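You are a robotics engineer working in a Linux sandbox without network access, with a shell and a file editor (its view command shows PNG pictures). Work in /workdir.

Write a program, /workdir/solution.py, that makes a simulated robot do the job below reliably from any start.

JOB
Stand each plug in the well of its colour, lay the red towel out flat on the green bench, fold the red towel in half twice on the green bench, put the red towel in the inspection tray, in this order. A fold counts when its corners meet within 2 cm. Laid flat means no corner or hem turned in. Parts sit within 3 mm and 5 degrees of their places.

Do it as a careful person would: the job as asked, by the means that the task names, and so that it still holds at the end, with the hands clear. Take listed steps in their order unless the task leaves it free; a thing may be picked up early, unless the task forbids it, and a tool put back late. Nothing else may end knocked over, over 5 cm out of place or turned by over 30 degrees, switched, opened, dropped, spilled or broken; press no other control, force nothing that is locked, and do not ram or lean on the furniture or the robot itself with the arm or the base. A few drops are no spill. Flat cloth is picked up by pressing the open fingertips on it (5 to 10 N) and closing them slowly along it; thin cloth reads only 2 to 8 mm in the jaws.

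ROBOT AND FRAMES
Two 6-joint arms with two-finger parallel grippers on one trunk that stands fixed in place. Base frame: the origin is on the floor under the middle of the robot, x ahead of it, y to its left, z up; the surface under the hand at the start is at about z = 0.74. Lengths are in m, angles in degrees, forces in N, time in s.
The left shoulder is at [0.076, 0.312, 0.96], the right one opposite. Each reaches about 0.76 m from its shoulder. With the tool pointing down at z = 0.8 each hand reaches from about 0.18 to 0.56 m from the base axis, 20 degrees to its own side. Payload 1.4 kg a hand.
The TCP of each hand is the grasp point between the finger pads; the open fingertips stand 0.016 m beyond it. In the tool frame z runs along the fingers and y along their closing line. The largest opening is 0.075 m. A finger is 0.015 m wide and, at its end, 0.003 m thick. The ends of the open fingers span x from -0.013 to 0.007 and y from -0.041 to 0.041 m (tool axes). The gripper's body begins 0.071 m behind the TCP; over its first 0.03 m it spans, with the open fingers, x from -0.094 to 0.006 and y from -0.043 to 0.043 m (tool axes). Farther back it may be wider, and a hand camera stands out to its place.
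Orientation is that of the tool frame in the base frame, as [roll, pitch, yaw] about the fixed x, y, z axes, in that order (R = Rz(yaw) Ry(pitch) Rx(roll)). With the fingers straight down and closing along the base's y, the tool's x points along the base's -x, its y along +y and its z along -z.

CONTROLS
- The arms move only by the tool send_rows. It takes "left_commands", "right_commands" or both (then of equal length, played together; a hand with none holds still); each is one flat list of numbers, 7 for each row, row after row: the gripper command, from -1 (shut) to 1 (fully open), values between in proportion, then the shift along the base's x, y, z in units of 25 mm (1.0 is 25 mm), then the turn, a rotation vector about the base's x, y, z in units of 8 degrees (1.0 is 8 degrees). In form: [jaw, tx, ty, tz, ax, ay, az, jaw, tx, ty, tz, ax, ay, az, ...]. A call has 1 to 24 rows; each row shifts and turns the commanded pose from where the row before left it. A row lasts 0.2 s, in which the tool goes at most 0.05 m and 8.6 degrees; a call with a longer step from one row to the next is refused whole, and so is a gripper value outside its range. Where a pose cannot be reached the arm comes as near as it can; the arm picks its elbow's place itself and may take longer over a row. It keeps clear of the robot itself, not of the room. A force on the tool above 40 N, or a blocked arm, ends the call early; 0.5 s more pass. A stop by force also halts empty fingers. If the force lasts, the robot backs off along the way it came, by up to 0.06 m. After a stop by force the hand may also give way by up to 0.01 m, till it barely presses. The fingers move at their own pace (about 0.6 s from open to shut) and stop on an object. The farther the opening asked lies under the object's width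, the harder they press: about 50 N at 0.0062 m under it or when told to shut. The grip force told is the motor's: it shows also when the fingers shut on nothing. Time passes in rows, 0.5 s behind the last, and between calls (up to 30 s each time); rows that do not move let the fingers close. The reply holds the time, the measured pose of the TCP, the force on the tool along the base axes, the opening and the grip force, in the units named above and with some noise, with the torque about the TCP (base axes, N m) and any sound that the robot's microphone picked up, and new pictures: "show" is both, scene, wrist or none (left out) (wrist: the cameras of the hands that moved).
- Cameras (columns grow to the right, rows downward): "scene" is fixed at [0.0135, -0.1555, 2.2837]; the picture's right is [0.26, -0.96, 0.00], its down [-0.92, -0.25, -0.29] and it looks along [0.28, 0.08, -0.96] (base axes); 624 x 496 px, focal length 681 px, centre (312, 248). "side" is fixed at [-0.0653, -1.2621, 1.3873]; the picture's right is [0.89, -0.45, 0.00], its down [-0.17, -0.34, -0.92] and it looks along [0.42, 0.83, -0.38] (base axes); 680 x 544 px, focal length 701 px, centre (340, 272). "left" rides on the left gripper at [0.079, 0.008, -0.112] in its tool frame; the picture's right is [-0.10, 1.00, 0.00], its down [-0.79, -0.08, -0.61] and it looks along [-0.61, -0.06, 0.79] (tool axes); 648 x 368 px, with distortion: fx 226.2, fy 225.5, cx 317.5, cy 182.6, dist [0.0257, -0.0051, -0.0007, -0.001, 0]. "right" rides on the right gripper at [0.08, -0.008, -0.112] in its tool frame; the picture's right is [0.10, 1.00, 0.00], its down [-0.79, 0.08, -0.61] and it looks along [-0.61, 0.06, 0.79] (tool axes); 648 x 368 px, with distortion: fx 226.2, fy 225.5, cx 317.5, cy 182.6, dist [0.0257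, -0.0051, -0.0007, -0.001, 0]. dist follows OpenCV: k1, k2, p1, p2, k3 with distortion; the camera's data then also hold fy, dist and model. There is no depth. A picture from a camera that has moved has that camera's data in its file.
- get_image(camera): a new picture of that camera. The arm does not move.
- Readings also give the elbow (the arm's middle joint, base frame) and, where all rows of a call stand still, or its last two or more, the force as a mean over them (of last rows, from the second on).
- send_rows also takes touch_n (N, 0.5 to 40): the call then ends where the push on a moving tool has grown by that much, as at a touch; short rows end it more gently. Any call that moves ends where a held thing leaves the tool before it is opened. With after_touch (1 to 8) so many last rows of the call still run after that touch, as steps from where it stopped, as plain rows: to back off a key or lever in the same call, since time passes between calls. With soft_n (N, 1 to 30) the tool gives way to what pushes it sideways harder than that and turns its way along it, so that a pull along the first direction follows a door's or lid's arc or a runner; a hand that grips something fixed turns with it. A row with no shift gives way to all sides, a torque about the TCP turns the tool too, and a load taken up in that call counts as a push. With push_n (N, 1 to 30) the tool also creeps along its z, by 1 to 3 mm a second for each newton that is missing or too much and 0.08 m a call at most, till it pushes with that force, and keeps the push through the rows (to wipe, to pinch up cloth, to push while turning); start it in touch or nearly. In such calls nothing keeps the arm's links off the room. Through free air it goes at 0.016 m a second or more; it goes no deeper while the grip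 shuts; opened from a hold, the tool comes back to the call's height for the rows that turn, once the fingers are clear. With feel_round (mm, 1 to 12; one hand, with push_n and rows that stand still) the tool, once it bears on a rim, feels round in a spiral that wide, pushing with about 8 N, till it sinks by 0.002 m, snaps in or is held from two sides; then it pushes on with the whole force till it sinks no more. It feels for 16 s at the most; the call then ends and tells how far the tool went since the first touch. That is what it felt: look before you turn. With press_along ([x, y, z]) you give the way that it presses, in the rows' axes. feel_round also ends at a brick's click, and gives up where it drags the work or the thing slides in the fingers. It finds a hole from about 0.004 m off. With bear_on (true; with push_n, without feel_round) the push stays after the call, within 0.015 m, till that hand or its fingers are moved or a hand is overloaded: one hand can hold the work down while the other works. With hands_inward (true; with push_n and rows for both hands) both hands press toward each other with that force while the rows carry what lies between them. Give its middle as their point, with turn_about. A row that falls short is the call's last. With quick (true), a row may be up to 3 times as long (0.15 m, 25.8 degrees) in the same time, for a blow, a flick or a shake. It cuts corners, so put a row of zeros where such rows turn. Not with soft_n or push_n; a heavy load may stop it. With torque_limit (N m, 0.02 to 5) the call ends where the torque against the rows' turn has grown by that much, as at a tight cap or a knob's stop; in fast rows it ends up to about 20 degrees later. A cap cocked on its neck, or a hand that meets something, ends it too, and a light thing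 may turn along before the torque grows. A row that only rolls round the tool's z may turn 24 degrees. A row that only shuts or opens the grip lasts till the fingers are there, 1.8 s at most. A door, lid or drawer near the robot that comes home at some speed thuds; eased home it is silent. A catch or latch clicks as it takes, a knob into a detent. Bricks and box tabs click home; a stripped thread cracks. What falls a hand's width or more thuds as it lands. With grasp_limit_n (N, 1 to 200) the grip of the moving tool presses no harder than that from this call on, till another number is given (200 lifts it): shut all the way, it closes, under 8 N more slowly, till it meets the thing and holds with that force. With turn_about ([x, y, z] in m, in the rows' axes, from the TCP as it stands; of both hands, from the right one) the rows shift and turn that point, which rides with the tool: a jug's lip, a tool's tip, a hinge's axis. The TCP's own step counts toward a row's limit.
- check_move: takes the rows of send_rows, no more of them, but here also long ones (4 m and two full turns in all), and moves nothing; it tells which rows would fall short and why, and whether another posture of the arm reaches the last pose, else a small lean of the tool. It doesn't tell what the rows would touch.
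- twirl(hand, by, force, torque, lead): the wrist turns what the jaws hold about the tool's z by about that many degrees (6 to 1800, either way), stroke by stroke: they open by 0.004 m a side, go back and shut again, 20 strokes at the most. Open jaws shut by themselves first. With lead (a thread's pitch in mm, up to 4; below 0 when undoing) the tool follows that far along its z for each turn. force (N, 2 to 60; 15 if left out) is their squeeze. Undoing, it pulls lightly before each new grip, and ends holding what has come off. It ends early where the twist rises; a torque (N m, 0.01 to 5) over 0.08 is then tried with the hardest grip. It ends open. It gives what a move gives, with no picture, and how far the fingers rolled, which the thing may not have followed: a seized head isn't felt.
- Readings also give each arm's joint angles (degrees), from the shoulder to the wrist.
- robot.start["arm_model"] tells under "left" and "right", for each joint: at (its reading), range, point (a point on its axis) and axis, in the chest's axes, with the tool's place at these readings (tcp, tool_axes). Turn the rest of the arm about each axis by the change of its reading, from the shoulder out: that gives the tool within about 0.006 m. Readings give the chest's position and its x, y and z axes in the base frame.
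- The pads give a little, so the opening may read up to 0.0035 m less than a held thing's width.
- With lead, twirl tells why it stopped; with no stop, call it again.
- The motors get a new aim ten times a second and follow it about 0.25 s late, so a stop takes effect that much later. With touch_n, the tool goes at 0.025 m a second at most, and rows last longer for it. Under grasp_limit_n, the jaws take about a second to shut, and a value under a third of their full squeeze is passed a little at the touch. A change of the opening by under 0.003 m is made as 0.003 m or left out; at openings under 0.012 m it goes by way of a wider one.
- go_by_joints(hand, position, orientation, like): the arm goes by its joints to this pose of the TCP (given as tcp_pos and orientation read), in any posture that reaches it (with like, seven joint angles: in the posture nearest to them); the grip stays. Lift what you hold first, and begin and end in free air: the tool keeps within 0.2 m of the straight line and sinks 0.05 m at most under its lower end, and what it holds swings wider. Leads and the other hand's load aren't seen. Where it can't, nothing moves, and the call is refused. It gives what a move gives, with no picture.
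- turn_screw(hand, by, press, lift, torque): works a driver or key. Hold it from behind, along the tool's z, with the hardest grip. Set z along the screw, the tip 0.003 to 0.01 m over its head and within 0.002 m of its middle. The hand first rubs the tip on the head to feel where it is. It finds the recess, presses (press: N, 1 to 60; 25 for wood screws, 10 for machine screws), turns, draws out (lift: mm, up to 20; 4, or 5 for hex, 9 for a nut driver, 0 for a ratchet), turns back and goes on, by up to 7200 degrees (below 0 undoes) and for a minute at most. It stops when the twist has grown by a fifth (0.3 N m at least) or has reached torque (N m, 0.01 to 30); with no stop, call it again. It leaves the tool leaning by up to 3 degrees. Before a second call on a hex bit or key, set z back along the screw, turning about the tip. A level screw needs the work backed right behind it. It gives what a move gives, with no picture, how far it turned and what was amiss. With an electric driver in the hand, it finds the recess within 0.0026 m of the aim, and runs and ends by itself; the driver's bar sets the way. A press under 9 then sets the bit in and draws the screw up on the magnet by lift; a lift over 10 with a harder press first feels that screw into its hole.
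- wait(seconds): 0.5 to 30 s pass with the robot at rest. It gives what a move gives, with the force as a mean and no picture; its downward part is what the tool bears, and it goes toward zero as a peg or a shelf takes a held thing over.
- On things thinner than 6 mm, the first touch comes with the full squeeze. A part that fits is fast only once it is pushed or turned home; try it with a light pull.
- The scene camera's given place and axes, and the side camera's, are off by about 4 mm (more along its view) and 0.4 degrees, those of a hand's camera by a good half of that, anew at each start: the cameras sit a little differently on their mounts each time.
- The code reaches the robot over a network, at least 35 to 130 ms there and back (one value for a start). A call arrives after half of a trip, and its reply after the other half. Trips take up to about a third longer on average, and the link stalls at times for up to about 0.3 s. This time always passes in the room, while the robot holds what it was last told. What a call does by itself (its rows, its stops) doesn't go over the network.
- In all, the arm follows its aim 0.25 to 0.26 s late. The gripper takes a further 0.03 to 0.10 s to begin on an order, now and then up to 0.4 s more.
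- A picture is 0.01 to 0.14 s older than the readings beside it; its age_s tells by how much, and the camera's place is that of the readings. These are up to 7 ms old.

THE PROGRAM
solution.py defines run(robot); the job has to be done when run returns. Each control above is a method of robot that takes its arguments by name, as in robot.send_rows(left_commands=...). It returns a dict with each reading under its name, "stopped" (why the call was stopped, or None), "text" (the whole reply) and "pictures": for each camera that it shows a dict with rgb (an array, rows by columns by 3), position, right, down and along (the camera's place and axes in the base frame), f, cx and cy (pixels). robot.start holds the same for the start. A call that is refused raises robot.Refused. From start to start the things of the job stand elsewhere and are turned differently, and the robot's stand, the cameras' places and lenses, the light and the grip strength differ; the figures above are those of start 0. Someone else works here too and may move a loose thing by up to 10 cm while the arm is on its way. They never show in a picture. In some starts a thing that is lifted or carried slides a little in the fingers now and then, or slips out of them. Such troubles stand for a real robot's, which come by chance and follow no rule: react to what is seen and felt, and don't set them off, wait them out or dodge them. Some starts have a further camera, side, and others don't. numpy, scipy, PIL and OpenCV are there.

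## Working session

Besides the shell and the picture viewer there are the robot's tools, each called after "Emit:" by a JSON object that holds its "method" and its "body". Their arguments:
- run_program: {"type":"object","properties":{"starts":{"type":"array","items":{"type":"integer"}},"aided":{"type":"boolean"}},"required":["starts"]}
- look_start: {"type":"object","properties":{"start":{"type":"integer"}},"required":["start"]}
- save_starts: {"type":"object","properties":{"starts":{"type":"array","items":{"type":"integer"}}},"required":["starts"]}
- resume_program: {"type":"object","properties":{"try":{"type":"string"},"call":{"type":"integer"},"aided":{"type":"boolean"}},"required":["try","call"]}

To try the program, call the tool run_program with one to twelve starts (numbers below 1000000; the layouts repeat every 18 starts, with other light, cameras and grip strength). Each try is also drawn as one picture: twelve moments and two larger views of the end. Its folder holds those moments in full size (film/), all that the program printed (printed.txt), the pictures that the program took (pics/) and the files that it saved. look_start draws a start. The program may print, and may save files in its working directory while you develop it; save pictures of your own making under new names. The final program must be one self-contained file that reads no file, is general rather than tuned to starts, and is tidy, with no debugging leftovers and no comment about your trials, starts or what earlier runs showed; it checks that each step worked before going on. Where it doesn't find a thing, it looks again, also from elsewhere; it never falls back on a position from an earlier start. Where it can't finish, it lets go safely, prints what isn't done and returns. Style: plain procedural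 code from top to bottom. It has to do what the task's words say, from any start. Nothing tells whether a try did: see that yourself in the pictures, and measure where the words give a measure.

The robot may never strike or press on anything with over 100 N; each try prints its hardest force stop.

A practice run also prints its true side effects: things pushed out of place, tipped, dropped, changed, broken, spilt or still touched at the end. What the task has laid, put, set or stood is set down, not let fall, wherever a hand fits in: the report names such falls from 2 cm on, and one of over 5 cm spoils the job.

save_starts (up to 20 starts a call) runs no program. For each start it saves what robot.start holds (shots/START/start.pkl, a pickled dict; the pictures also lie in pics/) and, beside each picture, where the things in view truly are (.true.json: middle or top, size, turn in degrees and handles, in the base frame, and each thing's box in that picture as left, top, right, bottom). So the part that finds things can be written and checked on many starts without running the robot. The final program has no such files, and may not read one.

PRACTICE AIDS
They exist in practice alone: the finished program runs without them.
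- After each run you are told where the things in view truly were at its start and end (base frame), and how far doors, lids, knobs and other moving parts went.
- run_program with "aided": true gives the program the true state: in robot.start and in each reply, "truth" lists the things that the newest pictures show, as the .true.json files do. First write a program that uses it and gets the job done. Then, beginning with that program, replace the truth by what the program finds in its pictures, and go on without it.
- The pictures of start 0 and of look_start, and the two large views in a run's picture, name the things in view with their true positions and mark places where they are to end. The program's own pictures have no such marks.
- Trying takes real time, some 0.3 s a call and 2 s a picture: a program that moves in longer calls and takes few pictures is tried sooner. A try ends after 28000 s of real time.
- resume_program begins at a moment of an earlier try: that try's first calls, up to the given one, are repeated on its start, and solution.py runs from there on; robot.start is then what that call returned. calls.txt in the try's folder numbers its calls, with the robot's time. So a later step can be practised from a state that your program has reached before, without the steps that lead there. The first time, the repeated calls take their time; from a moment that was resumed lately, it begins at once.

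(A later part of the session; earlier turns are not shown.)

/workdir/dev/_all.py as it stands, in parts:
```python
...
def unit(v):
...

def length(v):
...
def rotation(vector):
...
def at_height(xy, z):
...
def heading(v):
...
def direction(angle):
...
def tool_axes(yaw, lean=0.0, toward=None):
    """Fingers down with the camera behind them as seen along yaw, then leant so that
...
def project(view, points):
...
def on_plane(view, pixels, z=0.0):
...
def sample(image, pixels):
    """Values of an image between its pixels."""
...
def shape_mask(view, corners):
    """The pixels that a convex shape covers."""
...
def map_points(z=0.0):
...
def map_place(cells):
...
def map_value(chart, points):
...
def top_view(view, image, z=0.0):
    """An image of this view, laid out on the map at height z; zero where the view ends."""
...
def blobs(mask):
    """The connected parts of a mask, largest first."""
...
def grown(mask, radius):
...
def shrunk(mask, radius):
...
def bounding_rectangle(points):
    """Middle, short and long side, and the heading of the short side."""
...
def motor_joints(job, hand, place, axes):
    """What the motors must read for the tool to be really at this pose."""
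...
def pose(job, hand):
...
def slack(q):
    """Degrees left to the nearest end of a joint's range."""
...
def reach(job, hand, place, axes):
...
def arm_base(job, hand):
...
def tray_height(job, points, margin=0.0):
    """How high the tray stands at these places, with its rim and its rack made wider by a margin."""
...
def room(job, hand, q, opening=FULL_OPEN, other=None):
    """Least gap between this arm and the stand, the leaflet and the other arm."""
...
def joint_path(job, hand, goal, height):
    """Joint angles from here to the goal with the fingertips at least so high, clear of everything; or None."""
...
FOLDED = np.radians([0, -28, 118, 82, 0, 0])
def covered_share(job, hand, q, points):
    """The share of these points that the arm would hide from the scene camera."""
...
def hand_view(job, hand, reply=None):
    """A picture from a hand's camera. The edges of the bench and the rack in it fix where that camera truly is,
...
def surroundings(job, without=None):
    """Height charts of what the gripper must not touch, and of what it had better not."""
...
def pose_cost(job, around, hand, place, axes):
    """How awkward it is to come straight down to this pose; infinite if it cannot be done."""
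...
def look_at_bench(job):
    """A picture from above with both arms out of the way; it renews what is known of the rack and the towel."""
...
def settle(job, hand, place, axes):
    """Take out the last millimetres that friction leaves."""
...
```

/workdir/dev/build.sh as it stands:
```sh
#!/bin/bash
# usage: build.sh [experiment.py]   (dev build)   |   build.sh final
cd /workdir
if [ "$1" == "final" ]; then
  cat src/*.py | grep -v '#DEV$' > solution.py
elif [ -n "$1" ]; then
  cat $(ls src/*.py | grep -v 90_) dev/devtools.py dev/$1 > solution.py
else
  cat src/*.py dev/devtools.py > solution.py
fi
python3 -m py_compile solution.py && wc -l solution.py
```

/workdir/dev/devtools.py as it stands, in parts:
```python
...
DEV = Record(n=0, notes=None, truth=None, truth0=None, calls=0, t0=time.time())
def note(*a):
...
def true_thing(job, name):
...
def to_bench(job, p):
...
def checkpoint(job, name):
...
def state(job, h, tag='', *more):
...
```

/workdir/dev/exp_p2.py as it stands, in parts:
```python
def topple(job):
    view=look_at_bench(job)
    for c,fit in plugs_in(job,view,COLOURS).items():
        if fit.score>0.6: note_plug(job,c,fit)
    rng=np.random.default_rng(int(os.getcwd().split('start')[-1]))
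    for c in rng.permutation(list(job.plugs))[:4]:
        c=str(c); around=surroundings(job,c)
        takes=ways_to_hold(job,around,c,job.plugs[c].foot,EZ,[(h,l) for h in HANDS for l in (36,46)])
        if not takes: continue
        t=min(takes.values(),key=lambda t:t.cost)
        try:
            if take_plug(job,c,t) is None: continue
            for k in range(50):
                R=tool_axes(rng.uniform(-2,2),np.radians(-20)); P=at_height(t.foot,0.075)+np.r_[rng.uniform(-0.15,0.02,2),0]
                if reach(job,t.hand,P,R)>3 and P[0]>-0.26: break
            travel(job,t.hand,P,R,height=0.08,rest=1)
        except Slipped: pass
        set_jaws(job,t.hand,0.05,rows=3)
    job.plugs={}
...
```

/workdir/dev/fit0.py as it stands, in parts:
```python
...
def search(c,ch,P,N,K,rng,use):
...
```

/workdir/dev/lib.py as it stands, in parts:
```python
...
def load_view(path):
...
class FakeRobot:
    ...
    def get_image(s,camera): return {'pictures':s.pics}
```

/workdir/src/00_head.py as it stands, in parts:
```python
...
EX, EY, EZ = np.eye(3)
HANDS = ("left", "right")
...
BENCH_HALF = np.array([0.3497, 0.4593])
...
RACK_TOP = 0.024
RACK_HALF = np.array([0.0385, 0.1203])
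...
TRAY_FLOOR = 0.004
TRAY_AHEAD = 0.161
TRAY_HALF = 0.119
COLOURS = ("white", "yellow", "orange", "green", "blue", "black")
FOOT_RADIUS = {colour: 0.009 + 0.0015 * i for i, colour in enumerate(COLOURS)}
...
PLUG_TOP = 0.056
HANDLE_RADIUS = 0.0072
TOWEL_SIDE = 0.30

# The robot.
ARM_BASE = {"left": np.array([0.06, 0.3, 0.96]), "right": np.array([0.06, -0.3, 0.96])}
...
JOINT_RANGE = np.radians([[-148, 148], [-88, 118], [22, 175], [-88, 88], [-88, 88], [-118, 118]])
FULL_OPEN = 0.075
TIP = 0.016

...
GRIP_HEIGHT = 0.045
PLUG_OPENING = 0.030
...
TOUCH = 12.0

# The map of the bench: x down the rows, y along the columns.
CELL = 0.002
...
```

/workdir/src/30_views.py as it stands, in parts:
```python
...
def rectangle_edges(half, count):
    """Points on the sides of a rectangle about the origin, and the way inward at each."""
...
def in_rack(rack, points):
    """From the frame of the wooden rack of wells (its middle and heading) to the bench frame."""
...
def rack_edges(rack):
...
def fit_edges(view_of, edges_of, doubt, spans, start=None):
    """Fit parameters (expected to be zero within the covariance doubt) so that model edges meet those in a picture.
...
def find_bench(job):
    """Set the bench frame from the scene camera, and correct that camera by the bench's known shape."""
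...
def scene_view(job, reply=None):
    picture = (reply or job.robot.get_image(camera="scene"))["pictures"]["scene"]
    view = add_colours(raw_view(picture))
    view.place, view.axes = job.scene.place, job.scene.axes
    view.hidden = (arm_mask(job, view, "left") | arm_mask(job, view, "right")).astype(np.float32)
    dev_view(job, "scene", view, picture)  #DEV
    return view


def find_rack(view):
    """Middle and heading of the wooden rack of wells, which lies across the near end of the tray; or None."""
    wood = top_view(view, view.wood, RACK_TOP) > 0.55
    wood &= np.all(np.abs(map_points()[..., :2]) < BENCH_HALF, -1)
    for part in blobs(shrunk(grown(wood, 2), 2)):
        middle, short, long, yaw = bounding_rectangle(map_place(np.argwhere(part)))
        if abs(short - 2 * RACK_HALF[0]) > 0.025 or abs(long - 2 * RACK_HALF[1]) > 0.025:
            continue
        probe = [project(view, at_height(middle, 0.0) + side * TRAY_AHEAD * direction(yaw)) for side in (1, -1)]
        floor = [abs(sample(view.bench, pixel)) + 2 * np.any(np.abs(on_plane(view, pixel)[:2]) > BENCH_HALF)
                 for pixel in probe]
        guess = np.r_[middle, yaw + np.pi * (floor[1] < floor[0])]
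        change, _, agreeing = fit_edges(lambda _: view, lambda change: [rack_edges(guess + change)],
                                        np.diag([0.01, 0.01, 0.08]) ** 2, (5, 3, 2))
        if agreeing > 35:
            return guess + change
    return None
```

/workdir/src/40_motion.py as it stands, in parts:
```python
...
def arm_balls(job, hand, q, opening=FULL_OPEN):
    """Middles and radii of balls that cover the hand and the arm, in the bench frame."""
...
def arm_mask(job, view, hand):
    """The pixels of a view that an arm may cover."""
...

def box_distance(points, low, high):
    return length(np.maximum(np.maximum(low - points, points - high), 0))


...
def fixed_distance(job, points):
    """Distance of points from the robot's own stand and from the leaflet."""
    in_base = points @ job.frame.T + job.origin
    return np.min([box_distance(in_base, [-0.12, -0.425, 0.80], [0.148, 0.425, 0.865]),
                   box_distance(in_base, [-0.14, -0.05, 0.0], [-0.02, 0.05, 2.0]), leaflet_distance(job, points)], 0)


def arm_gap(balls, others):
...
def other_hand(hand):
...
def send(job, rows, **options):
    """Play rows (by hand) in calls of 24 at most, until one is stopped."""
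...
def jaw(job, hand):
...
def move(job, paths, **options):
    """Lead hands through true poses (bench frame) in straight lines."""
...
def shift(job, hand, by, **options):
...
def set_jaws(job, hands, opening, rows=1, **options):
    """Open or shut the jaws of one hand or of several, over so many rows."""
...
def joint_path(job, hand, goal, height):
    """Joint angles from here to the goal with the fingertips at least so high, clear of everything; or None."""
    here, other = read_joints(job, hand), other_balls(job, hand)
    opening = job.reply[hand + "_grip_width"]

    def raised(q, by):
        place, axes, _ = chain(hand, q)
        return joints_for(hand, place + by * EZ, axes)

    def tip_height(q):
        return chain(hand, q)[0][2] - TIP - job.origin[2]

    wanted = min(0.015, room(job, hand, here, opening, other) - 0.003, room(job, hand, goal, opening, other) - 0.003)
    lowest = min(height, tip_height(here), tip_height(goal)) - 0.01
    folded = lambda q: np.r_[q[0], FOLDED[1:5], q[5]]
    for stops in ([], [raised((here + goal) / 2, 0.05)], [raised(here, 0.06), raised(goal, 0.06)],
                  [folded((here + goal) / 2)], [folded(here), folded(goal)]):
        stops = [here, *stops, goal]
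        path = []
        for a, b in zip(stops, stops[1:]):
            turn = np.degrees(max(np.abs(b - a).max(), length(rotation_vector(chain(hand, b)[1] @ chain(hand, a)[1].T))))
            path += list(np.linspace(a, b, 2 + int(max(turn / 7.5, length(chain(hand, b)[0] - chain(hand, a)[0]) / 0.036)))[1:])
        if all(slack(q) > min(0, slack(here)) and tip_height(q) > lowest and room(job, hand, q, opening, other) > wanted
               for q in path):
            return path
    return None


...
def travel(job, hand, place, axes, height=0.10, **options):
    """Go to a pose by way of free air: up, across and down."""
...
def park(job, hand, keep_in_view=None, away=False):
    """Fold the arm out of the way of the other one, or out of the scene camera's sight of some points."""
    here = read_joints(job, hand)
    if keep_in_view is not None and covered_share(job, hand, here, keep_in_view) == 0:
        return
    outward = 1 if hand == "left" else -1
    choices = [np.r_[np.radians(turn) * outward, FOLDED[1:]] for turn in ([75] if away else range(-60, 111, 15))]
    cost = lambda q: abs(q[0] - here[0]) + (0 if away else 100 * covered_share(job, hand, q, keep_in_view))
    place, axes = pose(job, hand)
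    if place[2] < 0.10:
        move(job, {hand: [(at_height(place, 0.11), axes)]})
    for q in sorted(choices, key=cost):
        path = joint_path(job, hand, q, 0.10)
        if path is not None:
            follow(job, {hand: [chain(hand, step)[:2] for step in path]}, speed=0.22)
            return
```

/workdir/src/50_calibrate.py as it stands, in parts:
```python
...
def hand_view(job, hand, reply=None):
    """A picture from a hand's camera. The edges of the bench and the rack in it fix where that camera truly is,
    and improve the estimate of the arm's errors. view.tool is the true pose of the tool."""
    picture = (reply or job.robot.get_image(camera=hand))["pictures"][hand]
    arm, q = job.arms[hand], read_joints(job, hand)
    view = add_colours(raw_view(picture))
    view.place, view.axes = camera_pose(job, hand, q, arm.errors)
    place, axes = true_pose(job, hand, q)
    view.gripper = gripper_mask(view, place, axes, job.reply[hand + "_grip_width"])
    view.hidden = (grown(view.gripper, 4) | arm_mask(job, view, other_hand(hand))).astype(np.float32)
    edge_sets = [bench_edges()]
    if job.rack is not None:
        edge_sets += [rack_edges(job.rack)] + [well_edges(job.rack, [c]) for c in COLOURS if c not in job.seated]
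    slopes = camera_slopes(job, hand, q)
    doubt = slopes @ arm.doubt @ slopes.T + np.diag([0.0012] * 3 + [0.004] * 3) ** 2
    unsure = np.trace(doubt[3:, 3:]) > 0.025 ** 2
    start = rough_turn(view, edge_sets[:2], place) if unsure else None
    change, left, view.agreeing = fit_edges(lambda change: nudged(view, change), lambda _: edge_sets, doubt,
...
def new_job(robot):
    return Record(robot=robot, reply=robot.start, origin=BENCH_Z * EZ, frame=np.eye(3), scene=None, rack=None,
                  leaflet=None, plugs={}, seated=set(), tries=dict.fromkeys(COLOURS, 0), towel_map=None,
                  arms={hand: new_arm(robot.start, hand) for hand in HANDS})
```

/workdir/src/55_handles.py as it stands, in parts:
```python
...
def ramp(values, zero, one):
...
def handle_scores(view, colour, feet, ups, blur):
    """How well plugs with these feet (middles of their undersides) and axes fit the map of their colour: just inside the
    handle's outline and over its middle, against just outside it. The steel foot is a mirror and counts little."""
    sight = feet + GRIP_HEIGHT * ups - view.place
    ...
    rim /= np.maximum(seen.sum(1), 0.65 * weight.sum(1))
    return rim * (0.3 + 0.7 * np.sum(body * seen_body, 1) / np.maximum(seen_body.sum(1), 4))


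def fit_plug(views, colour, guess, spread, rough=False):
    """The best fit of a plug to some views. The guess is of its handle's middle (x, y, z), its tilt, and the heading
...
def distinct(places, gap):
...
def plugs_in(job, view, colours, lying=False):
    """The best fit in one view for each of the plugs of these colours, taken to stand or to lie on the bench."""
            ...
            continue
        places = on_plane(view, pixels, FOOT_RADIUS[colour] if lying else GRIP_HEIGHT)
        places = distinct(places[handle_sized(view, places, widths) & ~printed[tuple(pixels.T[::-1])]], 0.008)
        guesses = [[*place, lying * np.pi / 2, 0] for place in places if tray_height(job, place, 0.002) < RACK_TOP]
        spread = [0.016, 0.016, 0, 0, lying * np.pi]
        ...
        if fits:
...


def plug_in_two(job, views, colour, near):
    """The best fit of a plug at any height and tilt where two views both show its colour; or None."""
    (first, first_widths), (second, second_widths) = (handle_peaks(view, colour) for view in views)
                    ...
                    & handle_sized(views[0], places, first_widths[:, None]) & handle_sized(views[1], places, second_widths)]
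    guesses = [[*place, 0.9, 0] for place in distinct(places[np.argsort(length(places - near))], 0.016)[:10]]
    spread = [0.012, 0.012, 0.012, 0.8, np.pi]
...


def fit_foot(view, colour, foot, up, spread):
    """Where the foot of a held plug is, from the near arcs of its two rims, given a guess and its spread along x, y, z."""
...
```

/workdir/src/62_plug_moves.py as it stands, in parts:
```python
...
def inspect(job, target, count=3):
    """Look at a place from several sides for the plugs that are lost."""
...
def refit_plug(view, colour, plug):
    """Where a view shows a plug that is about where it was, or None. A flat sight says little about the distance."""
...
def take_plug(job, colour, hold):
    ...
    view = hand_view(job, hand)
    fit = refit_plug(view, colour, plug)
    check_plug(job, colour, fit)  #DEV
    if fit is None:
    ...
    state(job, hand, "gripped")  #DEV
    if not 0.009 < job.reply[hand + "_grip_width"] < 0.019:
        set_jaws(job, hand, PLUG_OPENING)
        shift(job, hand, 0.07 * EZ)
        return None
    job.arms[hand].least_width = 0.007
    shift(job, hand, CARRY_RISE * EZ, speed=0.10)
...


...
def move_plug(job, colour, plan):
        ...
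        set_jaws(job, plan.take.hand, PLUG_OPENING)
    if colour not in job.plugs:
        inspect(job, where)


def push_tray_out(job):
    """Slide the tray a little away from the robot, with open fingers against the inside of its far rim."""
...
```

```bash
cd /workdir; python3 - <<'E'
p='src/55_handles.py'; s=open(p).read()
s=s.replace('''    handle's outline and over its middle, against just outside it. The steel foot is a mirror and counts little."""''',
'''    handle's outline and over its middle, against just outside it. The steel foot is a mirror and counts little,
    but where it lies on its side it has to hide the bench."""''')
s=s.replace('''    return rim * (0.3 + 0.7 * np.sum(body * seen_body, 1) / np.maximum(seen_body.sum(1), 4))
''','''    shine = FOOT_RADIUS[colour] * unit(np.cross(np.cross(ups, EZ - unit(sight)), ups))
    steel = project(view, (feet + shine)[:, None] + ups[:, None] * [[0.005], [0.010], [0.015]])
    bare = np.maximum(ramp(sample(view.bench, steel), 0.4, 0.8), sample(view.shades[colour], steel) * (colour in COLOURS[1:5]))
    return (rim * (0.3 + 0.7 * np.sum(body * seen_body, 1) / np.maximum(seen_body.sum(1), 4))
            * (1 - 0.5 * bare.mean(1) * ramp(ups[:, 2], 0.8, 0.5)))
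''')
s=s.replace('''        places = on_plane(view, pixels, FOOT_RADIUS[colour] if lying else GRIP_HEIGHT)''','''        places = on_plane(view, pixels, LYING_HEIGHT if lying else GRIP_HEIGHT)''')
s=s.replace('''[[*place, lying * np.pi / 2, 0] for''','''[[*place, lying * LYING_TILT[colour], 0] for''')
a=s.index('    guesses = [[*place, 0.9, 0]'); b=s.index('def fit_foot')
s=s[:a]+'''    searches, by_towel = [], grown(job.towel_map, 10)
    for x, y, z in distinct(places[np.argsort(length(places - near))], 0.012)[:12]:
        ground = float(tray_height(job, [x, y]))
        if z > 0.022:
            searches.append((0, [x, y, max(z, GRIP_HEIGHT), 0, 0], [0.014, 0.014, 0.014, 0, 0]))
        if z < ground + 0.022:
            searches.append((0, [x, y, ground + LYING_HEIGHT, LYING_TILT[colour], 0], [0.02, 0.02, 0, 0, np.pi]))
        if map_value(by_towel, [x, y]) > 0.5 or tray_height(job, [x, y], 0.03) == RACK_TOP:
            searches.append((0.12, [x, y, z, 1.0, 0], [0.012, 0.012, 0.012, 0.7, np.pi]))
    searches.sort(key=lambda search: search[0] - fit_plug(views, colour, *search[1:], rough=True).score)
    fits = [(doubt, fit_plug(views, colour, *search)) for doubt, *search in searches[:5]]
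    return max(fits, key=lambda entry: entry[1].score - entry[0])[1] if fits else None


'''+s[b:]
s=s.replace('"""The best fit of a plug at any height and tilt where two views both show its colour; or None."""','"""The best fit of a plug where two views both show its colour: standing, lying, or propped on towel or tray."""')
open(p,'w').write(s)
p='src/00_head.py'; s=open(p).read()
s=s.replace("HANDLE_RADIUS = 0.0072\n","HANDLE_RADIUS = 0.0072\nLYING_HEIGHT = 0.0095\nLYING_TILT = dict(zip(COLOURS, np.radians([93, 96, 97, 100, 100, 94])))\n")
open(p,'w').write(s)
E
cd dev; cat > t23.py <<'E'
from lib import *
import time
S=pickle.load(open('set3.pkl','rb')); G={}
for f,c,p,th,n in S: G.setdefault((f.split('/')[2],c,tuple(np.round(p,3))),[]).append((f,n,th))
for (run,c,p),L in G.items():
    p=np.array(p); V=[load_view(f) for f,n,th in L]; job=V[0].job; job.towel_map=np.zeros(map_points().shape[:2],bool); job.leaflet=None if job.leaflet is None else job.leaflet
    W=[v for v in V if v.name!='scene' and sample(v.hidden,project(v,p))<0.5 and length(p-v.place)>0.12]
    d=lambda fit:'None' if fit is None else '%.2f e%.0f t%.0f h%.0f'%(fit.score,length(fit.foot+0.028*fit.up-p)*1000,np.degrees(np.arccos(fit.up[2])),np.degrees(heading(fit.up)))
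    t0=time.time()
    print(run[4:],c,'scene',[d(plugs_in(job,v,[c],True).get(c)) for v in V if v.name=='scene'][:2])
    P=[(a,b) for a,b in zip(W,W[1:]) if length(unit(p-a.place)-unit(p-b.place))>0.25][:9]
    print('    ',[d(plug_in_two(job,ab,c,p)) for ab in P],round((time.time()-t0)/max(1,len(P)),1))
E
python3 t23.py | cut -c1-260
```

```text
start21 orange scene ['0.81 e1 t97 h47', '0.81 e1 t97 h47']
     ['0.38 e6 t97 h40', '0.47 e5 t97 h41', '0.44 e2 t97 h55', '0.54 e6 t97 h43', '0.59 e3 t97 h56', '0.71 e1 t97 h52', '0.74 e2 t97 h50', '0.75 e4 t97 h43', '0.67 e5 t97 h40'] 0.3
start21 white scene ['0.86 e5 t93 h-119', '0.86 e5 t93 h-119']
     ['0.67 e6 t93 h57', '0.88 e1 t93 h61', '0.94 e1 t93 h61', '0.81 e2 t93 h61', '0.66 e3 t93 h59', '0.68 e5 t93 h60', '0.79 e2 t93 h63', '0.71 e2 t93 h62'] 1.1
start21 yellow scene ['0.87 e4 t96 h-83', '0.86 e4 t96 h-82']
     ['0.91 e3 t96 h-83', '0.62 e3 t96 h-83', '0.61 e3 t96 h-82', '0.92 e3 t96 h-83', '0.88 e5 t96 h-81', '0.47 e8 t96 h-70', '0.48 e6 t96 h-74', '0.48 e4 t96 h-74', '0.62 e3 t96 h-81'] 0.5
start21 white scene []
     [] 0.0
start21 white scene ['0.84 e3 t93 h20', '0.83 e3 t93 h21']
     ['0.89 e3 t93 h25', '0.76 e2 t93 h22', '0.66 e4 t93 h23', '0.79 e4 t93 h25'] 1.4
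start14 orange scene ['0.82 e3 t97 h23']
     ['0.78 e1 t97 h19'] 0.3
start19 green scene ['0.79 e1 t100 h89']
     [] 0.1
```

```bash
cd /workdir; python3 - <<'E'
p='src/30_views.py'; s=open(p).read()
a=s.index('def find_rack')
s=s[:a]+'''def rack_likeness(view, rack):
    """How well the view shows wood on the rack, neither wood nor bench in the tray, and bench round the two."""
    def mean(image, points):
        pixels = project(view, in_rack(rack, points))
        seen = sample(view.hidden, pixels) < 0.5
        return np.sum(np.clip(sample(image, pixels), 0, 1) * seen) / max(seen.sum(), 1)

    grid = np.stack(np.meshgrid(*[np.linspace(-0.9, 0.9, 12)] * 2), -1).reshape(-1, 2)
    ring = rectangle_edges(np.array([0.19, 0.145]), 60)[0] + (TRAY_AHEAD - RACK_HALF[0]) * EX
    return (mean(view.wood, at_height(grid * RACK_HALF, RACK_TOP)) + mean(view.bench, ring)
            - mean(np.maximum(view.wood, view.bench), at_height(grid * TRAY_HALF + [TRAY_AHEAD, 0], TRAY_FLOOR)))


def find_rack(view):
    """Middle and heading of the wooden rack of wells, which lies across the near end of the tray; or None.
    A part of it may be hidden."""
    wood = top_view(view, view.wood, RACK_TOP) > 0.55
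    wood &= np.all(np.abs(map_points()[..., :2]) < BENCH_HALF, -1)
    guesses = []
    for part in blobs(shrunk(grown(wood, 2), 2))[:4]:
        middle, *sides, yaw = bounding_rectangle(map_place(np.argwhere(part)))
        for quarter, flush in itertools.product(range(4), itertools.product((-1, 0, 1), repeat=2)):
            spare, turn = RACK_HALF - np.roll(sides, quarter) / 2, yaw + quarter * np.pi / 2
            if spare.min() > -0.012 and part.sum() * CELL ** 2 > 0.004:
                guesses.append(np.r_[middle + rotation(EZ * turn)[:2, :2] @ (flush * spare), turn])
    if not guesses:
        return None
    guess = max(guesses, key=lambda rack: rack_likeness(view, rack))
    change, _, agreeing = fit_edges(lambda _: view, lambda change: [rack_edges(guess + change)],
                                    np.diag([0.01, 0.01, 0.08]) ** 2, (5, 3, 2))
    return guess + change if agreeing > 28 and rack_likeness(view, guess + change) > 0.8 else None
'''
s=s.replace('''    view.hidden = (arm_mask(job, view, "left") | arm_mask(job, view, "right")).astype(np.float32)
''','''    view.hidden = (arm_mask(job, view, "left") | arm_mask(job, view, "right") | stand_mask(job, view)).astype(np.float32)
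''')
open(p,'w').write(s)
p='src/40_motion.py'; s=open(p).read()
s=s.replace('''def box_distance(''','''def stand_mask(job, view):
    """The pixels of a view that the slab under the arms covers."""
    return shape_mask(view, (np.array(list(itertools.product(*np.transpose(SLAB)))) - job.origin) @ job.frame)


def box_distance(''')
s=s.replace("box_distance(in_base, [-0.12, -0.425, 0.80], [0.148, 0.425, 0.865]),\n                   box_distance(in_base, [-0.14, -0.05, 0.0], [-0.02, 0.05, 2.0]), leaflet","box_distance(in_base, *SLAB), box_distance(in_base, *POST), leaflet")
open(p,'w').write(s)
p='src/00_head.py'; s=open(p).read()
s=s.replace("FULL_OPEN = 0.075\n","SLAB = ([-0.12, -0.425, 0.80], [0.148, 0.425, 0.865])\nPOST = ([-0.14, -0.05, 0.0], [-0.02, 0.05, 2.0])\nFULL_OPEN = 0.075\n")
open(p,'w').write(s)
p='src/50_calibrate.py'; s=open(p).read()
s=s.replace("arm_mask(job, view, other_hand(hand))).astype","arm_mask(job, view, other_hand(hand)) | stand_mask(job, view)).astype")
open(p,'w').write(s)

p='src/62_plug_moves.py'; s=open(p).read()
s=s.replace('''    fit = refit_plug(view, colour, plug)
''','''    fit = refit_plug(view, colour, plug) or (plug if colour in job.confirmed else None)
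    job.confirmed.discard(colour)
''')
s=s.replace('''    if not 0.009 < job.reply[hand + "_grip_width"] < 0.019:
        set_jaws(job, hand, PLUG_OPENING)
        shift(job, hand, 0.07 * EZ)
        return None
''','''    width = job.reply[hand + "_grip_width"]
    if not 0.009 < width < (0.016 if fit.up[2] < 1 else 0.019):
        set_jaws(job, hand, PLUG_OPENING)
        shift(job, hand, 0.07 * EZ)
        if fit.up[2] < 0.3 and abs(width + 0.001 - 2 * FOOT_RADIUS[colour]) < 0.002:
            # The jaws met the foot: the plug lies the other way round.
            job.plugs[colour] = Record(foot=at_height(fit.foot + PLUG_TOP * fit.up, fit.foot[2]), up=fit.up * [-1, -1, 1])
        return None
''')
s=s.replace('''    if colour not in job.plugs:
        inspect(job, where)
''','''    if colour not in job.plugs:
        inspect(job, where)
        if colour in job.plugs and length(job.plugs[colour].foot - plan.take.foot) < 0.008:
            job.confirmed.add(colour)
''')
open(p,'w').write(s)
p='src/50_calibrate.py'; s=open(p).read()
s=s.replace("seated=set(), tries=","seated=set(), confirmed=set(), tries=")
open(p,'w').write(s)
E
cd dev; cat > t24.py <<'E'
from lib import *
for st in range(18):
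    d=pickle.load(open(f'../shots/{st}/start.pkl','rb'))
    job=new_job(Record(start=d)); job.robot=FakeRobot(d['pictures']); find_bench(job); v=scene_view(job); r=find_rack(v)
    print(st,r,None if r is None else round(rack_likeness(v,r),2),end=' | ')
print()
for f in sorted(glob.glob('../runs/007_start15/v/*'))+sorted(glob.glob('../runs/007_*/v/*scene*'))[::3]:
    v=load_view(f)
    if '15' in f: v.hidden=np.maximum(v.hidden,stand_mask(v.job,v))
    r=find_rack(v); print(f[12:],r,None if r is None else round(rack_likeness(v,r),2))
E
python3 t24.py | head -c 4000
```

```text
0 None None | 1 [-0.262 -0.289  6.285] 1.12 | 2 [-0.26 -0.29  0.  ] 1.06 | 3 [-0.262 -0.289  6.282] 1.12 | 4 [-0.26  -0.289  6.284] 1.05 | 5 [-0.261 -0.289  6.284] 1.17 | 6 [-0.261 -0.289  0.001] 0.98 | 7 [-0.262 -0.288 -0.001] 1.11 | 8 None None | 9 [-0.261 -0.289 -0.001] 1.18 | 10 None None | 11 None None | 12 [-0.262 -0.291  0.   ] 1.06 | 13 [-0.259 -0.289  6.28 ] 1.15 | 14 None None | 15 [-0.262 -0.289  6.282] 1.12 | 16 [-0.261 -0.289 -0.002] 1.27 | 17 [-0.262 -0.289  6.282] 1.11 | 
start15/v/001_scene.pkl [-0.262 -0.289  0.   ] 1.1
start15/v/002_scene.pkl None None
start15/v/003_scene.pkl [-0.263 -0.289  6.29 ] 1.05
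start15/v/004_scene.pkl None None
start0/v/001_scene.pkl [-0.261 -0.289  6.284] 1.04
start10/v/001_scene.pkl [-0.262 -0.289  6.282] 1.19
start14/v/001_scene.pkl [-0.26  -0.291  6.284] 1.06
start15/v/001_scene.pkl [-0.262 -0.289  0.   ] 1.1
start15/v/004_scene.pkl None None
start16/v/017_scene.pkl [-0.261 -0.289  0.002] 1.3
start19/v/017_scene.pkl [-0.261 -0.289 -0.001] 1.17
start21/v/018_scene.pkl [-0.261 -0.289  6.284] 1.11
start21/v/053_scene.pkl [-0.261 -0.289  0.   ] 1.06
```

```bash
cd /workdir; sed -i 's/rack_likeness(view, guess + change) > 0.8/rack_likeness(view, guess + change) > 0.65/' src/30_views.py; cd dev; cat > t25.py <<'E'
from lib import *
d=pickle.load(open(f'../shots/15/start.pkl','rb'))
job=new_job(Record(start=d)); job.robot=FakeRobot(d['pictures']); find_bench(job)
P=map_points()[::20,::20].reshape(-1,3); P=P[np.all(np.abs(P[:,:2])<BENCH_HALF,1)]
for turn in range(-90,150,15):
    q=np.r_[-np.radians(turn),FOLDED[1:]]
    print(turn,round(covered_share(job,'right',q,P),3),joint_path(job,'right',q,0.1) is not None,round(room(job,'right',q),3),end=' | ')
E
python3 t25.py
```

```text
-90 0.133 True 0.039 | -75 0.138 True 0.077 | -60 0.151 True 0.127 | -45 0.171 True 0.127 | -30 0.187 True 0.127 | -15 0.182 True 0.131 | 0 0.176 True 0.135 | 15 0.174 True 0.131 | 30 0.171 True 0.127 | 45 0.169 True 0.117 | 60 0.164 True 0.102 | 75 0.166 True 0.099 | 90 0.164 True 0.107 | 105 0.153 True 0.124 | 120 0.148 True 0.127 | 135 0.143 True 0.127 | 
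```

```bash
cd /workdir/runs; for r in 007_*; do echo $r $(stat -c %y $r/solution.py | cut -c12-19) $(ls $r/v/* | head -1 | xargs stat -c %y | cut -c12-19) $(stat -c %y $r/notes.txt | cut -c12-19) $(stat -c %y $r/film.png | cut -c12-19) $(ls $r/v | wc -l); done; python3 - <<'E'
import re,collections
L=[l.split() for l in open('007_start0/calls.txt') if l[0].isdigit()]
t=[float(l[1]) for l in L]; k=[l[3] for l in L]
d=[(t[i]-t[i-1],k[i-1],k[i]) for i in range(1,len(t))]
A=collections.defaultdict(list)
for x,a,b in d: A[a,b].append(x)
for key in A: print(key,len(A[key]),round(sum(A[key])),round(max(A[key]),1))
E
```

```text
007_start0 01:22:18 01:22:23 01:29:33 00:00:00 62
007_start10 01:21:55 01:21:59 01:27:56 00:00:00 50
007_start14 01:21:54 01:22:00 01:29:48 00:00:00 89
007_start15 01:21:55 01:21:59 00:00:00 4
007_start16 01:21:55 01:21:59 01:29:01 00:00:00 57
007_start19 01:21:55 01:22:01 01:23:34 00:00:00 21
007_start21 01:21:54 01:22:01 01:29:47 00:00:00 75
('get_image', 'send_rows') 62 195 10.7
('send_rows', 'get_image') 62 3 0.2
('send_rows', 'send_rows') 218 400 8.0stat: cannot statx '007_start15/notes.txt': No such file or directory
```

```bash
cd /workdir; python3 - <<'E'
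p='src/40_motion.py'; s=open(p).read()
s=s.replace("range(-60, 111, 15)","range(-60, 136, 15)").replace("100 * covered_share","300 * covered_share")
s=s.replace("[raised(here, 0.06), raised(goal, 0.06)],\n                  [folded(","[raised(here, 0.06), raised(goal, 0.06)],\n                  [raised(here, 0.14), raised(goal, 0.14)], [folded(")
open(p,'w').write(s)
E
cat > src/70_cloth_moves.py <<'E'


# ---------------------------------------------------------------- handling cloth

def tip_place(point, axes):
    """Where the TCP is when the lowest part of the fingertips is at this point."""
    return point - axes @ [np.interp(axes[2, 0], [-0.15, 0.15], [0.006, -0.010]), 0, TIP]


def pinch_hold(job, around, hand, point, closing, leeway=45):
    """The best way for a hand to pinch cloth at a point with its jaws closing about along a heading; or None."""
    holds = []
    for off, side, lean in itertools.product(range(-leeway, leeway + 1, 15), (-90, 90), (0, 12, 24, 36, 46, -15, -30)):
        yaw = closing + np.radians(off + side)
        axes = tool_axes(yaw, np.radians(lean))
        cost = pose_cost(job, around, hand, tip_place(at_height(point, point[2] + 0.003), axes), axes)
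        holds.append(Record(cost=cost + (lean / 18) ** 2 + (off / 30) ** 2, hand=hand, point=point, yaw=yaw, axes=axes))
    best = min(holds, key=lambda hold: hold.cost)
    return best if best.cost < np.inf else None


def pinch(job, hold, opening, force=8):
    """Press the open fingertips on the cloth and close them slowly along it. True if they have some."""
    hand, axes, place = hold.hand, hold.axes, tip_place(hold.point, hold.axes)
    job.arms[hand].opening = opening
    travel(job, hand, place + 0.03 * EZ, axes, rest=1)
    settle(job, hand, place + 0.03 * EZ, axes)
    move(job, {hand: [(place + 0.001 * EZ, axes)]}, speed=0.04, touch_n=TOUCH)
    state(job, hand, "on cloth", (pose(job, hand)[0] - place) * 1000)  #DEV
    send(job, {hand: [[jaw(job, hand), 0, 0, 0, 0, 0, 0]] * 4}, push_n=force, press_along=[0, 0, -1])
    state(job, hand, "pressed", (pose(job, hand)[0] - place) * 1000)  #DEV
    set_jaws(job, hand, 0.0, rows=10, push_n=force, press_along=[0, 0, -1])
    state(job, hand, "pinched", (pose(job, hand)[0] - place) * 1000)  #DEV
    shift(job, hand, 0.012 * EZ, speed=0.05, rest=1)
    state(job, hand, "raised", (pose(job, hand)[0] - place) * 1000)  #DEV
    if job.reply[hand + "_grip_width"] < CLOTH_LEAST:
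        return False
    job.arms[hand].least_width = CLOTH_LEAST / 2
    return True


def carrying_pose(job, hand, point, yaw):
    """The most upright pose with the fingertips at this point; or None."""
    out = heading(point - arm_base(job, hand))
    yaw = out + np.clip((yaw - out + np.pi) % (2 * np.pi) - np.pi, -1.8, 1.8)
    for lean in (0, 10, -10, 20, -20, 30, -30, 40, 50, 60, 70, 80, 90):
        axes = tool_axes(yaw, np.radians(lean), out)
        place = point - TIP * axes[:, 2]
        q = motor_joints(job, hand, place, axes)
        if slack(q) > 5 and room(job, hand, q, 0.01) > 0.01:
            return place, axes
    return None


def carrying_paths(job, lines, yaws):
    """Poses that lead the fingertips of hands through rows of points, in step; None if that cannot be done."""
    count = [2 + int(max(length(line[i + 1] - line[i]) for line in lines.values()) / 0.04)
             for i in range(len(next(iter(lines.values()))) - 1)]
    paths = {}
    for hand, line in lines.items():
        points = np.vstack([np.linspace(a, b, n)[1:] for a, b, n in zip(line, line[1:], count)])
        turns = np.linspace(*yaws[hand], len(points))
        paths[hand] = [carrying_pose(job, hand, point, yaw) for point, yaw in zip(points, turns)]
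        if any(step is None for step in paths[hand]):
            return None
    if len(paths) == 2:
        for steps in zip(*paths.values()):
            if arm_gap(*(arm_balls(job, hand, motor_joints(job, hand, *step), 0.01) for hand, step in zip(paths, steps))) < 0.01:
                return None
    return paths


def tip(job, hand):
    place, axes = pose(job, hand)
    return place + TIP * axes[:, 2]


def let_go(job, hands, away=0.0):
    """Open the jaws gently and rise clear of the cloth."""
    set_jaws(job, hands, 0.03, rows=3)
    poses = {hand: pose(job, hand) for hand in hands}
    move(job, {hand: [(place + away + 0.03 * EZ, axes), (place + away + 0.09 * EZ, axes)] for hand, (place, axes) in poses.items()}, speed=0.08)
E
sed -i 's/^# The map of the bench: x down/# Handling the towel.\nCLOTH_LEAST = 0.0008\n\n&/' src/00_head.py
cat >> dev/devtools.py <<'E'
def towel_truth(job, tag=''):
    t = true_thing(job, 'red towel')
    if not t: return None
    C = to_bench(job, t['own_corners'])
    note('TOWEL', tag, C.ravel(), 'open', t['lies_open'], 'top', round(t['top_z'] - 0.74, 3), 'sides', length(C - np.roll(C, 1, 0)))
    return C
def side_shot(job):
    try: job.robot.get_image(camera='side')
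    except Exception: pass
def start_number():
    import re
    return int(re.findall(r'start(\d+)', os.getcwd())[-1])
E
cat > dev/towel_exp.py <<'E'
def shots(job,tag,wrist=True):
    view=look_at_bench(job); C=towel_truth(job,tag); side_shot(job)
    if wrist:
        mid=at_height(map_place(np.argwhere(job.towel_map).mean(0)),0.0)
        h=min(HANDS,key=lambda h:length(arm_base(job,h)-mid)); out=heading(mid-arm_base(job,h))
        P=carrying_pose(job,h,mid+0.2*EZ-0.03*direction(out),out)
        if P: travel(job,h,*P,rest=1); hand_view(job,h)
    job.towel_map=job.towel_map&False
    return C,at_height(C.mean(0),0)
def hang_and_lay(job,c,mid,lean_test=None):
    inward=unit(at_height(mid-c,0)); pt=at_height(c,0)+0.022*inward
    around=surroundings(job)
    holds=[h for h in (pinch_hold(job,around,h,pt,heading(inward)+np.pi/2) for h in HANDS) if h]
    for hold in sorted(holds,key=lambda h:h.cost):
        h=hold.hand; out=heading(pt-arm_base(job,h))
        for y0,y1 in ((-0.10,0.40),(0.42,-0.08)) if h=='left' else ((0.42,-0.08),(-0.10,0.40),(0.36,-0.12)):
            line=np.array([pt+0.03*EZ,[(pt[0]-0.2)/2,(pt[1]+0.15)/2,0.43],[-0.2,y0,0.44],[-0.2,y1,0.015]])
            paths=carrying_paths(job,{h:line},{h:(hold.yaw,hold.yaw)})
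            if paths: break
        if paths: break
    else:
        note('no way'); return False
    note('HOLD',h,hold.cost,pt,np.degrees(np.arcsin(-hold.axes[2,0])),y0,y1)
    park(job,other_hand(h),away=True)
    if not pinch(job,hold,0.05): let_go(job,[h]); return False
    k=int(np.argmin([length(p[0]-line[2]) for p in paths[h]]))
    move(job,{h:paths[h][:k+1]},speed=0.15,rest=4); state(job,h,'hanging'); side_shot(job); towel_truth(job,'hang')
    move(job,{h:paths[h][k+1:]},speed=0.12,rest=1); state(job,h,'laid')
    let_go(job,[h]); return True
def towel_test(job):
    C,mid=shots(job,'start',False)
    i=max(range(4),key=lambda i:length(C[i,:2]-mid[:2]))
    for k in range(3):
        try: ok=hang_and_lay(job,C[i],at_height(C[(i+2)%4],0))
        except Slipped as e:
            note('SLIPPED'); ok=False; let_go(job,[e.args[0]])
        C,mid=shots(job,'lay%d'%k); checkpoint(job,'lay%d'%k)
        if ok: i=(i+2)%4
E
python3 - <<'E'
s=open('/workdir/dev/exp_p2.py').read()
s=s.replace("if reach(job,t.hand,P,R)>3 and P[0]>-0.26: break","if reach(job,t.hand,P,R)>3 and P[0]>-0.2 and P[1]<0.3: break").replace("[:4]","[:3]").replace("            for k in range(50):","            for k in range(500):").replace("rng.uniform(-0.15,0.02,2)","rng.uniform(-0.15,0.1,2)")
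s=open('/workdir/dev/towel_exp.py').read()+s+"    if start_number()<18: towel_test(job)\n"
open('/workdir/dev/exp_p3.py','w').write(s)
E
dev/build.sh exp_p3.py
```

```text
1719 solution.py
```

Emit:
{"method": "run_program", "body": {"starts": [0,5,14,15,19,21], "aided": true}}

```text
start 0: the program ran to its end; ended at 643 s after 363 calls; force stops 0; side effects: none; picture: runs/008_start0/film.png
truly, at the start (base frame, m): white setting plug middle [0.318, 0.309, 0.768], turned -30.0 degrees; yellow setting plug middle [0.687, 0.296, 0.768], turned -27.0 degrees; orange setting plug middle [0.59, 0.326, 0.768], turned -151.0 degrees; green setting plug middle [0.267, 0.227, 0.768], turned 3.0 degrees; blue setting plug middle [0.408, 0.246, 0.768], turned -118.0 degrees; black setting plug middle [0.359, 0.365, 0.768], turned 67.0 degrees; red towel middle [0.366, 0.099, 0.758], its own corners [[0.391, 0.105, 0.741], [0.464, 0.021, 0.759], [0.309, 0.124, 0.751], [0.295, 0.215, 0.741]], 23% lying open; green bench top [0.548, -0.03, 0.74], turned -90.0 degrees; inspection tray top [0.447, -0.32, 0.744], turned -90.0 degrees; inspection tray middle [0.408, -0.32, 0.752], turned -90.0 degrees; inspection leaflet middle [0.744, -0.063, 0.873], turned -84.0 degrees
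truly, at the end (base frame, m): white setting plug middle [0.294, -0.218, 0.776], turned -135.0 degrees; yellow setting plug middle [0.294, -0.258, 0.776], turned -31.0 degrees; orange setting plug middle [0.294, -0.298, 0.776], turned 150.0 degrees; green setting plug middle [0.294, -0.338, 0.776], turned -14.0 degrees; blue setting plug middle [0.294, -0.378, 0.776], turned 136.0 degrees; black setting plug middle [0.294, -0.418, 0.776], turned -107.0 degrees; red towel middle [0.383, 0.297, 0.754], its own corners [[0.337, 0.29, 0.76], [0.369, 0.338, 0.743], [0.293, 0.201, 0.741], [0.437, 0.272, 0.741]], 24% lying open; green bench top [0.548, -0.03, 0.74], turned -90.0 degrees; inspection tray top [0.447, -0.32, 0.744], turned -90.0 degrees; inspection tray middle [0.408, -0.32, 0.752], turned -90.0 degrees

start 5: the program ran to its end; ended at 1160 s after 520 calls; force stops 0; side effects: kt orange on the floor; picture: runs/008_start5/film.png
truly, at the start (base frame, m): white setting plug middle [0.359, 0.187, 0.768], turned -33.0 degrees; yellow setting plug middle [0.316, 0.2, 0.768], turned -112.0 degrees; orange setting plug middle [0.542, 0.149, 0.768], turned 27.0 degrees; green setting plug middle [0.463, 0.13, 0.768], turned -95.0 degrees; blue setting plug middle [0.477, 0.247, 0.768], turned -91.0 degrees; black setting plug middle [0.356, 0.131, 0.768], turned -125.0 degrees; red towel middle [0.462, -0.087, 0.76], its own corners [[0.484, -0.096, 0.741], [0.523, -0.2, 0.755], [0.392, -0.033, 0.741], [0.467, 0.024, 0.741]], 21% lying open; green bench top [0.598, -0.18, 0.74], turned -90.0 degrees; inspection tray top [0.497, -0.47, 0.744], turned -90.0 degrees; inspection tray middle [0.458, -0.47, 0.752], turned -90.0 degrees
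truly, at the end (base frame, m): white setting plug middle [0.323, 0.042, 0.748], turned 34.0 degrees; yellow setting plug middle [0.316, 0.2, 0.768], turned -112.0 degrees; orange setting plug middle [-0.133, -0.809, 0.011], turned -23.0 degrees; blue setting plug middle [0.33, -0.076, 0.768], turned -153.0 degrees; black setting plug middle [0.344, 0.142, 0.768], turned -124.0 degrees; red towel middle [0.402, 0.055, 0.752], its own corners [[0.413, 0.117, 0.741], [0.363, -0.103, 0.741], [0.413, -0.127, 0.75], [0.463, 0.071, 0.741]], 32% lying open; green bench top [0.598, -0.18, 0.74], turned -90.0 degrees; inspection tray top [0.497, -0.47, 0.744], turned -90.0 degrees
TROUBLE not in their wells: the white, yellow, orange, green, blue, black plugs

start 14: the program ran to its end; ended at 581 s after 339 calls; force stops 0; side effects: none; picture: runs/008_start14/film.png
truly, at the start (base frame, m): white setting plug middle [0.573, 0.45, 0.768], turned -61.0 degrees; yellow setting plug middle [0.393, 0.391, 0.768], turned 35.0 degrees; orange setting plug middle [0.748, 0.447, 0.768], turned -49.0 degrees; green setting plug middle [0.485, 0.511, 0.768], turned 53.0 degrees; blue setting plug middle [0.414, 0.507, 0.768], turned -133.0 degrees; black setting plug middle [0.387, 0.579, 0.768], turned -151.0 degrees; red towel middle [0.317, 0.253, 0.76], its own corners [[0.342, 0.247, 0.741], [0.431, 0.2, 0.761], [0.242, 0.265, 0.741], [0.265, 0.336, 0.741]], 23% lying open; green bench top [0.548, 0.17, 0.74], turned -90.0 degrees; inspection tray top [0.447, -0.12, 0.744], turned -90.0 degrees; inspection tray middle [0.408, -0.12, 0.752], turned -90.0 degrees
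truly, at the end (base frame, m): white setting plug middle [0.294, -0.018, 0.776], turned 73.0 degrees; yellow setting plug middle [0.294, -0.058, 0.776], turned -40.0 degrees; orange setting plug middle [0.294, -0.098, 0.776], turned -149.0 degrees; green setting plug middle [0.294, -0.138, 0.776], turned 130.0 degrees; blue setting plug middle [0.294, -0.178, 0.776], turned 165.0 degrees; black setting plug middle [0.294, -0.218, 0.776], turned 105.0 degrees; red towel middle [0.343, 0.46, 0.752], its own corners [[0.374, 0.324, 0.741], [0.294, 0.468, 0.77], [0.427, 0.437, 0.741], [0.288, 0.332, 0.741]], 33% lying open; green bench top [0.548, 0.17, 0.74], turned -90.0 degrees; inspection tray top [0.447, -0.12, 0.744], turned -90.0 degrees

start 15: the program ran to its end; ended at 474 s after 298 calls; force stops 0; side effects: none; picture: runs/008_start15/film.png
truly, at the start (base frame, m): white setting plug middle [0.61, -0.308, 0.768], turned 146.0 degrees; yellow setting plug middle [0.744, -0.255, 0.768], turned 78.0 degrees; orange setting plug middle [0.508, -0.019, 0.768], turned 116.0 degrees; green setting plug middle [0.542, -0.05, 0.768], turned 147.0 degrees; blue setting plug middle [0.547, -0.313, 0.768], turned 140.0 degrees; black setting plug middle [0.58, -0.095, 0.768], turned -126.0 degrees; red towel middle [0.349, -0.272, 0.759], its own corners [[0.363, -0.287, 0.741], [0.373, -0.394, 0.758], [0.31, -0.211, 0.741], [0.321, -0.131, 0.741]], 24% lying open; green bench top [0.437, -0.479, 0.74], turned -135.0 degrees; inspection tray top [0.161, -0.613, 0.744], turned -135.0 degrees; inspection tray middle [0.133, -0.585, 0.752], turned -135.0 degrees; inspection leaflet middle [0.669, -0.57, 0.873], turned -141.0 degrees
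truly, at the end (base frame, m): white setting plug middle [0.61, -0.308, 0.768], turned 146.0 degrees; yellow setting plug middle [0.096, -0.461, 0.776], turned 108.0 degrees; orange setting plug middle [0.068, -0.489, 0.776], turned -124.0 degrees; green setting plug middle [0.04, -0.518, 0.776], turned -17.0 degrees; blue setting plug middle [0.012, -0.546, 0.776], turned 136.0 degrees; black setting plug middle [-0.017, -0.574, 0.776], turned 135.0 degrees; red towel middle [0.346, -0.225, 0.753], its own corners [[0.397, -0.245, 0.741], [0.198, -0.395, 0.747], [0.421, -0.23, 0.743], [0.39, -0.068, 0.742]], 36% lying open; green bench top [0.437, -0.479, 0.74], turned -135.0 degrees; inspection tray top [0.161, -0.613, 0.744], turned -135.0 degrees; inspection tray middle [0.133, -0.586, 0.752], turned -135.0 degrees
TROUBLE not in their wells: the white plugs

start 19: the program ran to its end; ended at 1007 s after 509 calls; force stops 4, the hardest at 45 N; side effects: none; picture: runs/008_start19/film.png
truly, at the start (base frame, m): white setting plug middle [0.23, 0.391, 0.768], turned 150.0 degrees; yellow setting plug middle [0.641, 0.278, 0.768], turned -84.0 degrees; orange setting plug middle [0.283, 0.259, 0.768], turned 3.0 degrees; green setting plug middle [0.556, 0.181, 0.768], turned 161.0 degrees; blue setting plug middle [0.724, 0.249, 0.768], turned 118.0 degrees; black setting plug middle [0.336, 0.363, 0.768], turned 127.0 degrees; red towel middle [0.327, 0.046, 0.756], its own corners [[0.357, 0.03, 0.741], [0.42, -0.052, 0.756], [0.258, 0.083, 0.741], [0.241, 0.174, 0.741]], 27% lying open; green bench top [0.548, -0.03, 0.74], turned -90.0 degrees; inspection tray top [0.447, -0.32, 0.744], turned -90.0 degrees; inspection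 tray middle [0.408, -0.32, 0.752], turned -90.0 degrees; inspection leaflet middle [0.738, -0.096, 0.873], turned -80.0 degrees
truly, at the end (base frame, m): white setting plug middle [0.227, -0.113, 0.749], turned 26.0 degrees; yellow setting plug middle [0.294, -0.258, 0.776], turned -164.0 degrees; orange setting plug middle [0.294, -0.298, 0.776], turned -74.0 degrees; green setting plug middle [0.523, 0.171, 0.752], turned 5.0 degrees; blue setting plug middle [0.294, -0.378, 0.776], turned 45.0 degrees; black setting plug middle [0.259, -0.071, 0.768], turned 61.0 degrees; red towel middle [0.327, 0.046, 0.755], its own corners [[0.357, 0.029, 0.741], [0.42, -0.052, 0.756], [0.256, 0.083, 0.741], [0.239, 0.175, 0.741]], 27% lying open; green bench top [0.548, -0.03, 0.74], turned -90.0 degrees; inspection tray top [0.447, -0.32, 0.744], turned -90.0 degrees; inspection tray middle [0.408, -0.32, 0.752], turned -90.0 degrees
TROUBLE not in their wells: the white, green, black plugs

start 21: the program ran to its end; ended at 707 s after 417 calls; force stops 0; side effects: none; picture: runs/008_start21/film.png
truly, at the start (base frame, m): white setting plug middle [0.521, 0.341, 0.768], turned -173.0 degrees; yellow setting plug middle [0.506, 0.204, 0.768], turned 120.0 degrees; orange setting plug middle [0.663, 0.331, 0.768], turned -129.0 degrees; green setting plug middle [0.578, 0.323, 0.768], turned 19.0 degrees; blue setting plug middle [0.259, 0.362, 0.768], turned -56.0 degrees; black setting plug middle [0.38, 0.373, 0.768], turned 158.0 degrees; red towel middle [0.358, 0.045, 0.76], its own corners [[0.38, 0.032, 0.741], [0.414, -0.066, 0.759], [0.32, 0.092, 0.754], [0.316, 0.182, 0.748]], 19% lying open; green bench top [0.548,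 -0.03, 0.74], turned -90.0 degrees; inspection tray top [0.447, -0.32, 0.744], turned -90.0 degrees; inspection tray middle [0.408, -0.32, 0.752], turned -90.0 degrees; inspection leaflet middle [0.699, 0.008, 0.873], turned -88.0 degrees
truly, at the end (base frame, m): white setting plug middle [0.294, -0.218, 0.776], turned 92.0 degrees; yellow setting plug middle [0.294, -0.258, 0.776], turned 32.0 degrees; orange setting plug middle [0.294, -0.298, 0.776], turned 120.0 degrees; green setting plug middle [0.294, -0.338, 0.776], turned -41.0 degrees; blue setting plug middle [0.294, -0.378, 0.776], turned -46.0 degrees; black setting plug middle [0.294, -0.418, 0.776], turned 29.0 degrees; red towel middle [0.358, 0.045, 0.76], its own corners [[0.38, 0.032, 0.741], [0.414, -0.066, 0.759], [0.32, 0.093, 0.754], [0.316, 0.182, 0.748]], 19% lying open; green bench top [0.548, -0.03, 0.74], turned -90.0 degrees; inspection tray top [0.447, -0.32, 0.744], turned -90.0 degrees; inspection tray middle [0.408, -0.32, 0.752], turned -90.0 degrees
solution.py:1150: RuntimeWarning: invalid value encountered in arccos
  cost = pose_cost(job, around, hand, grip_place(colour, foot, up, axes), axes) + (np.arccos(-axes[2, 2]) / 0.5) ** 2
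```

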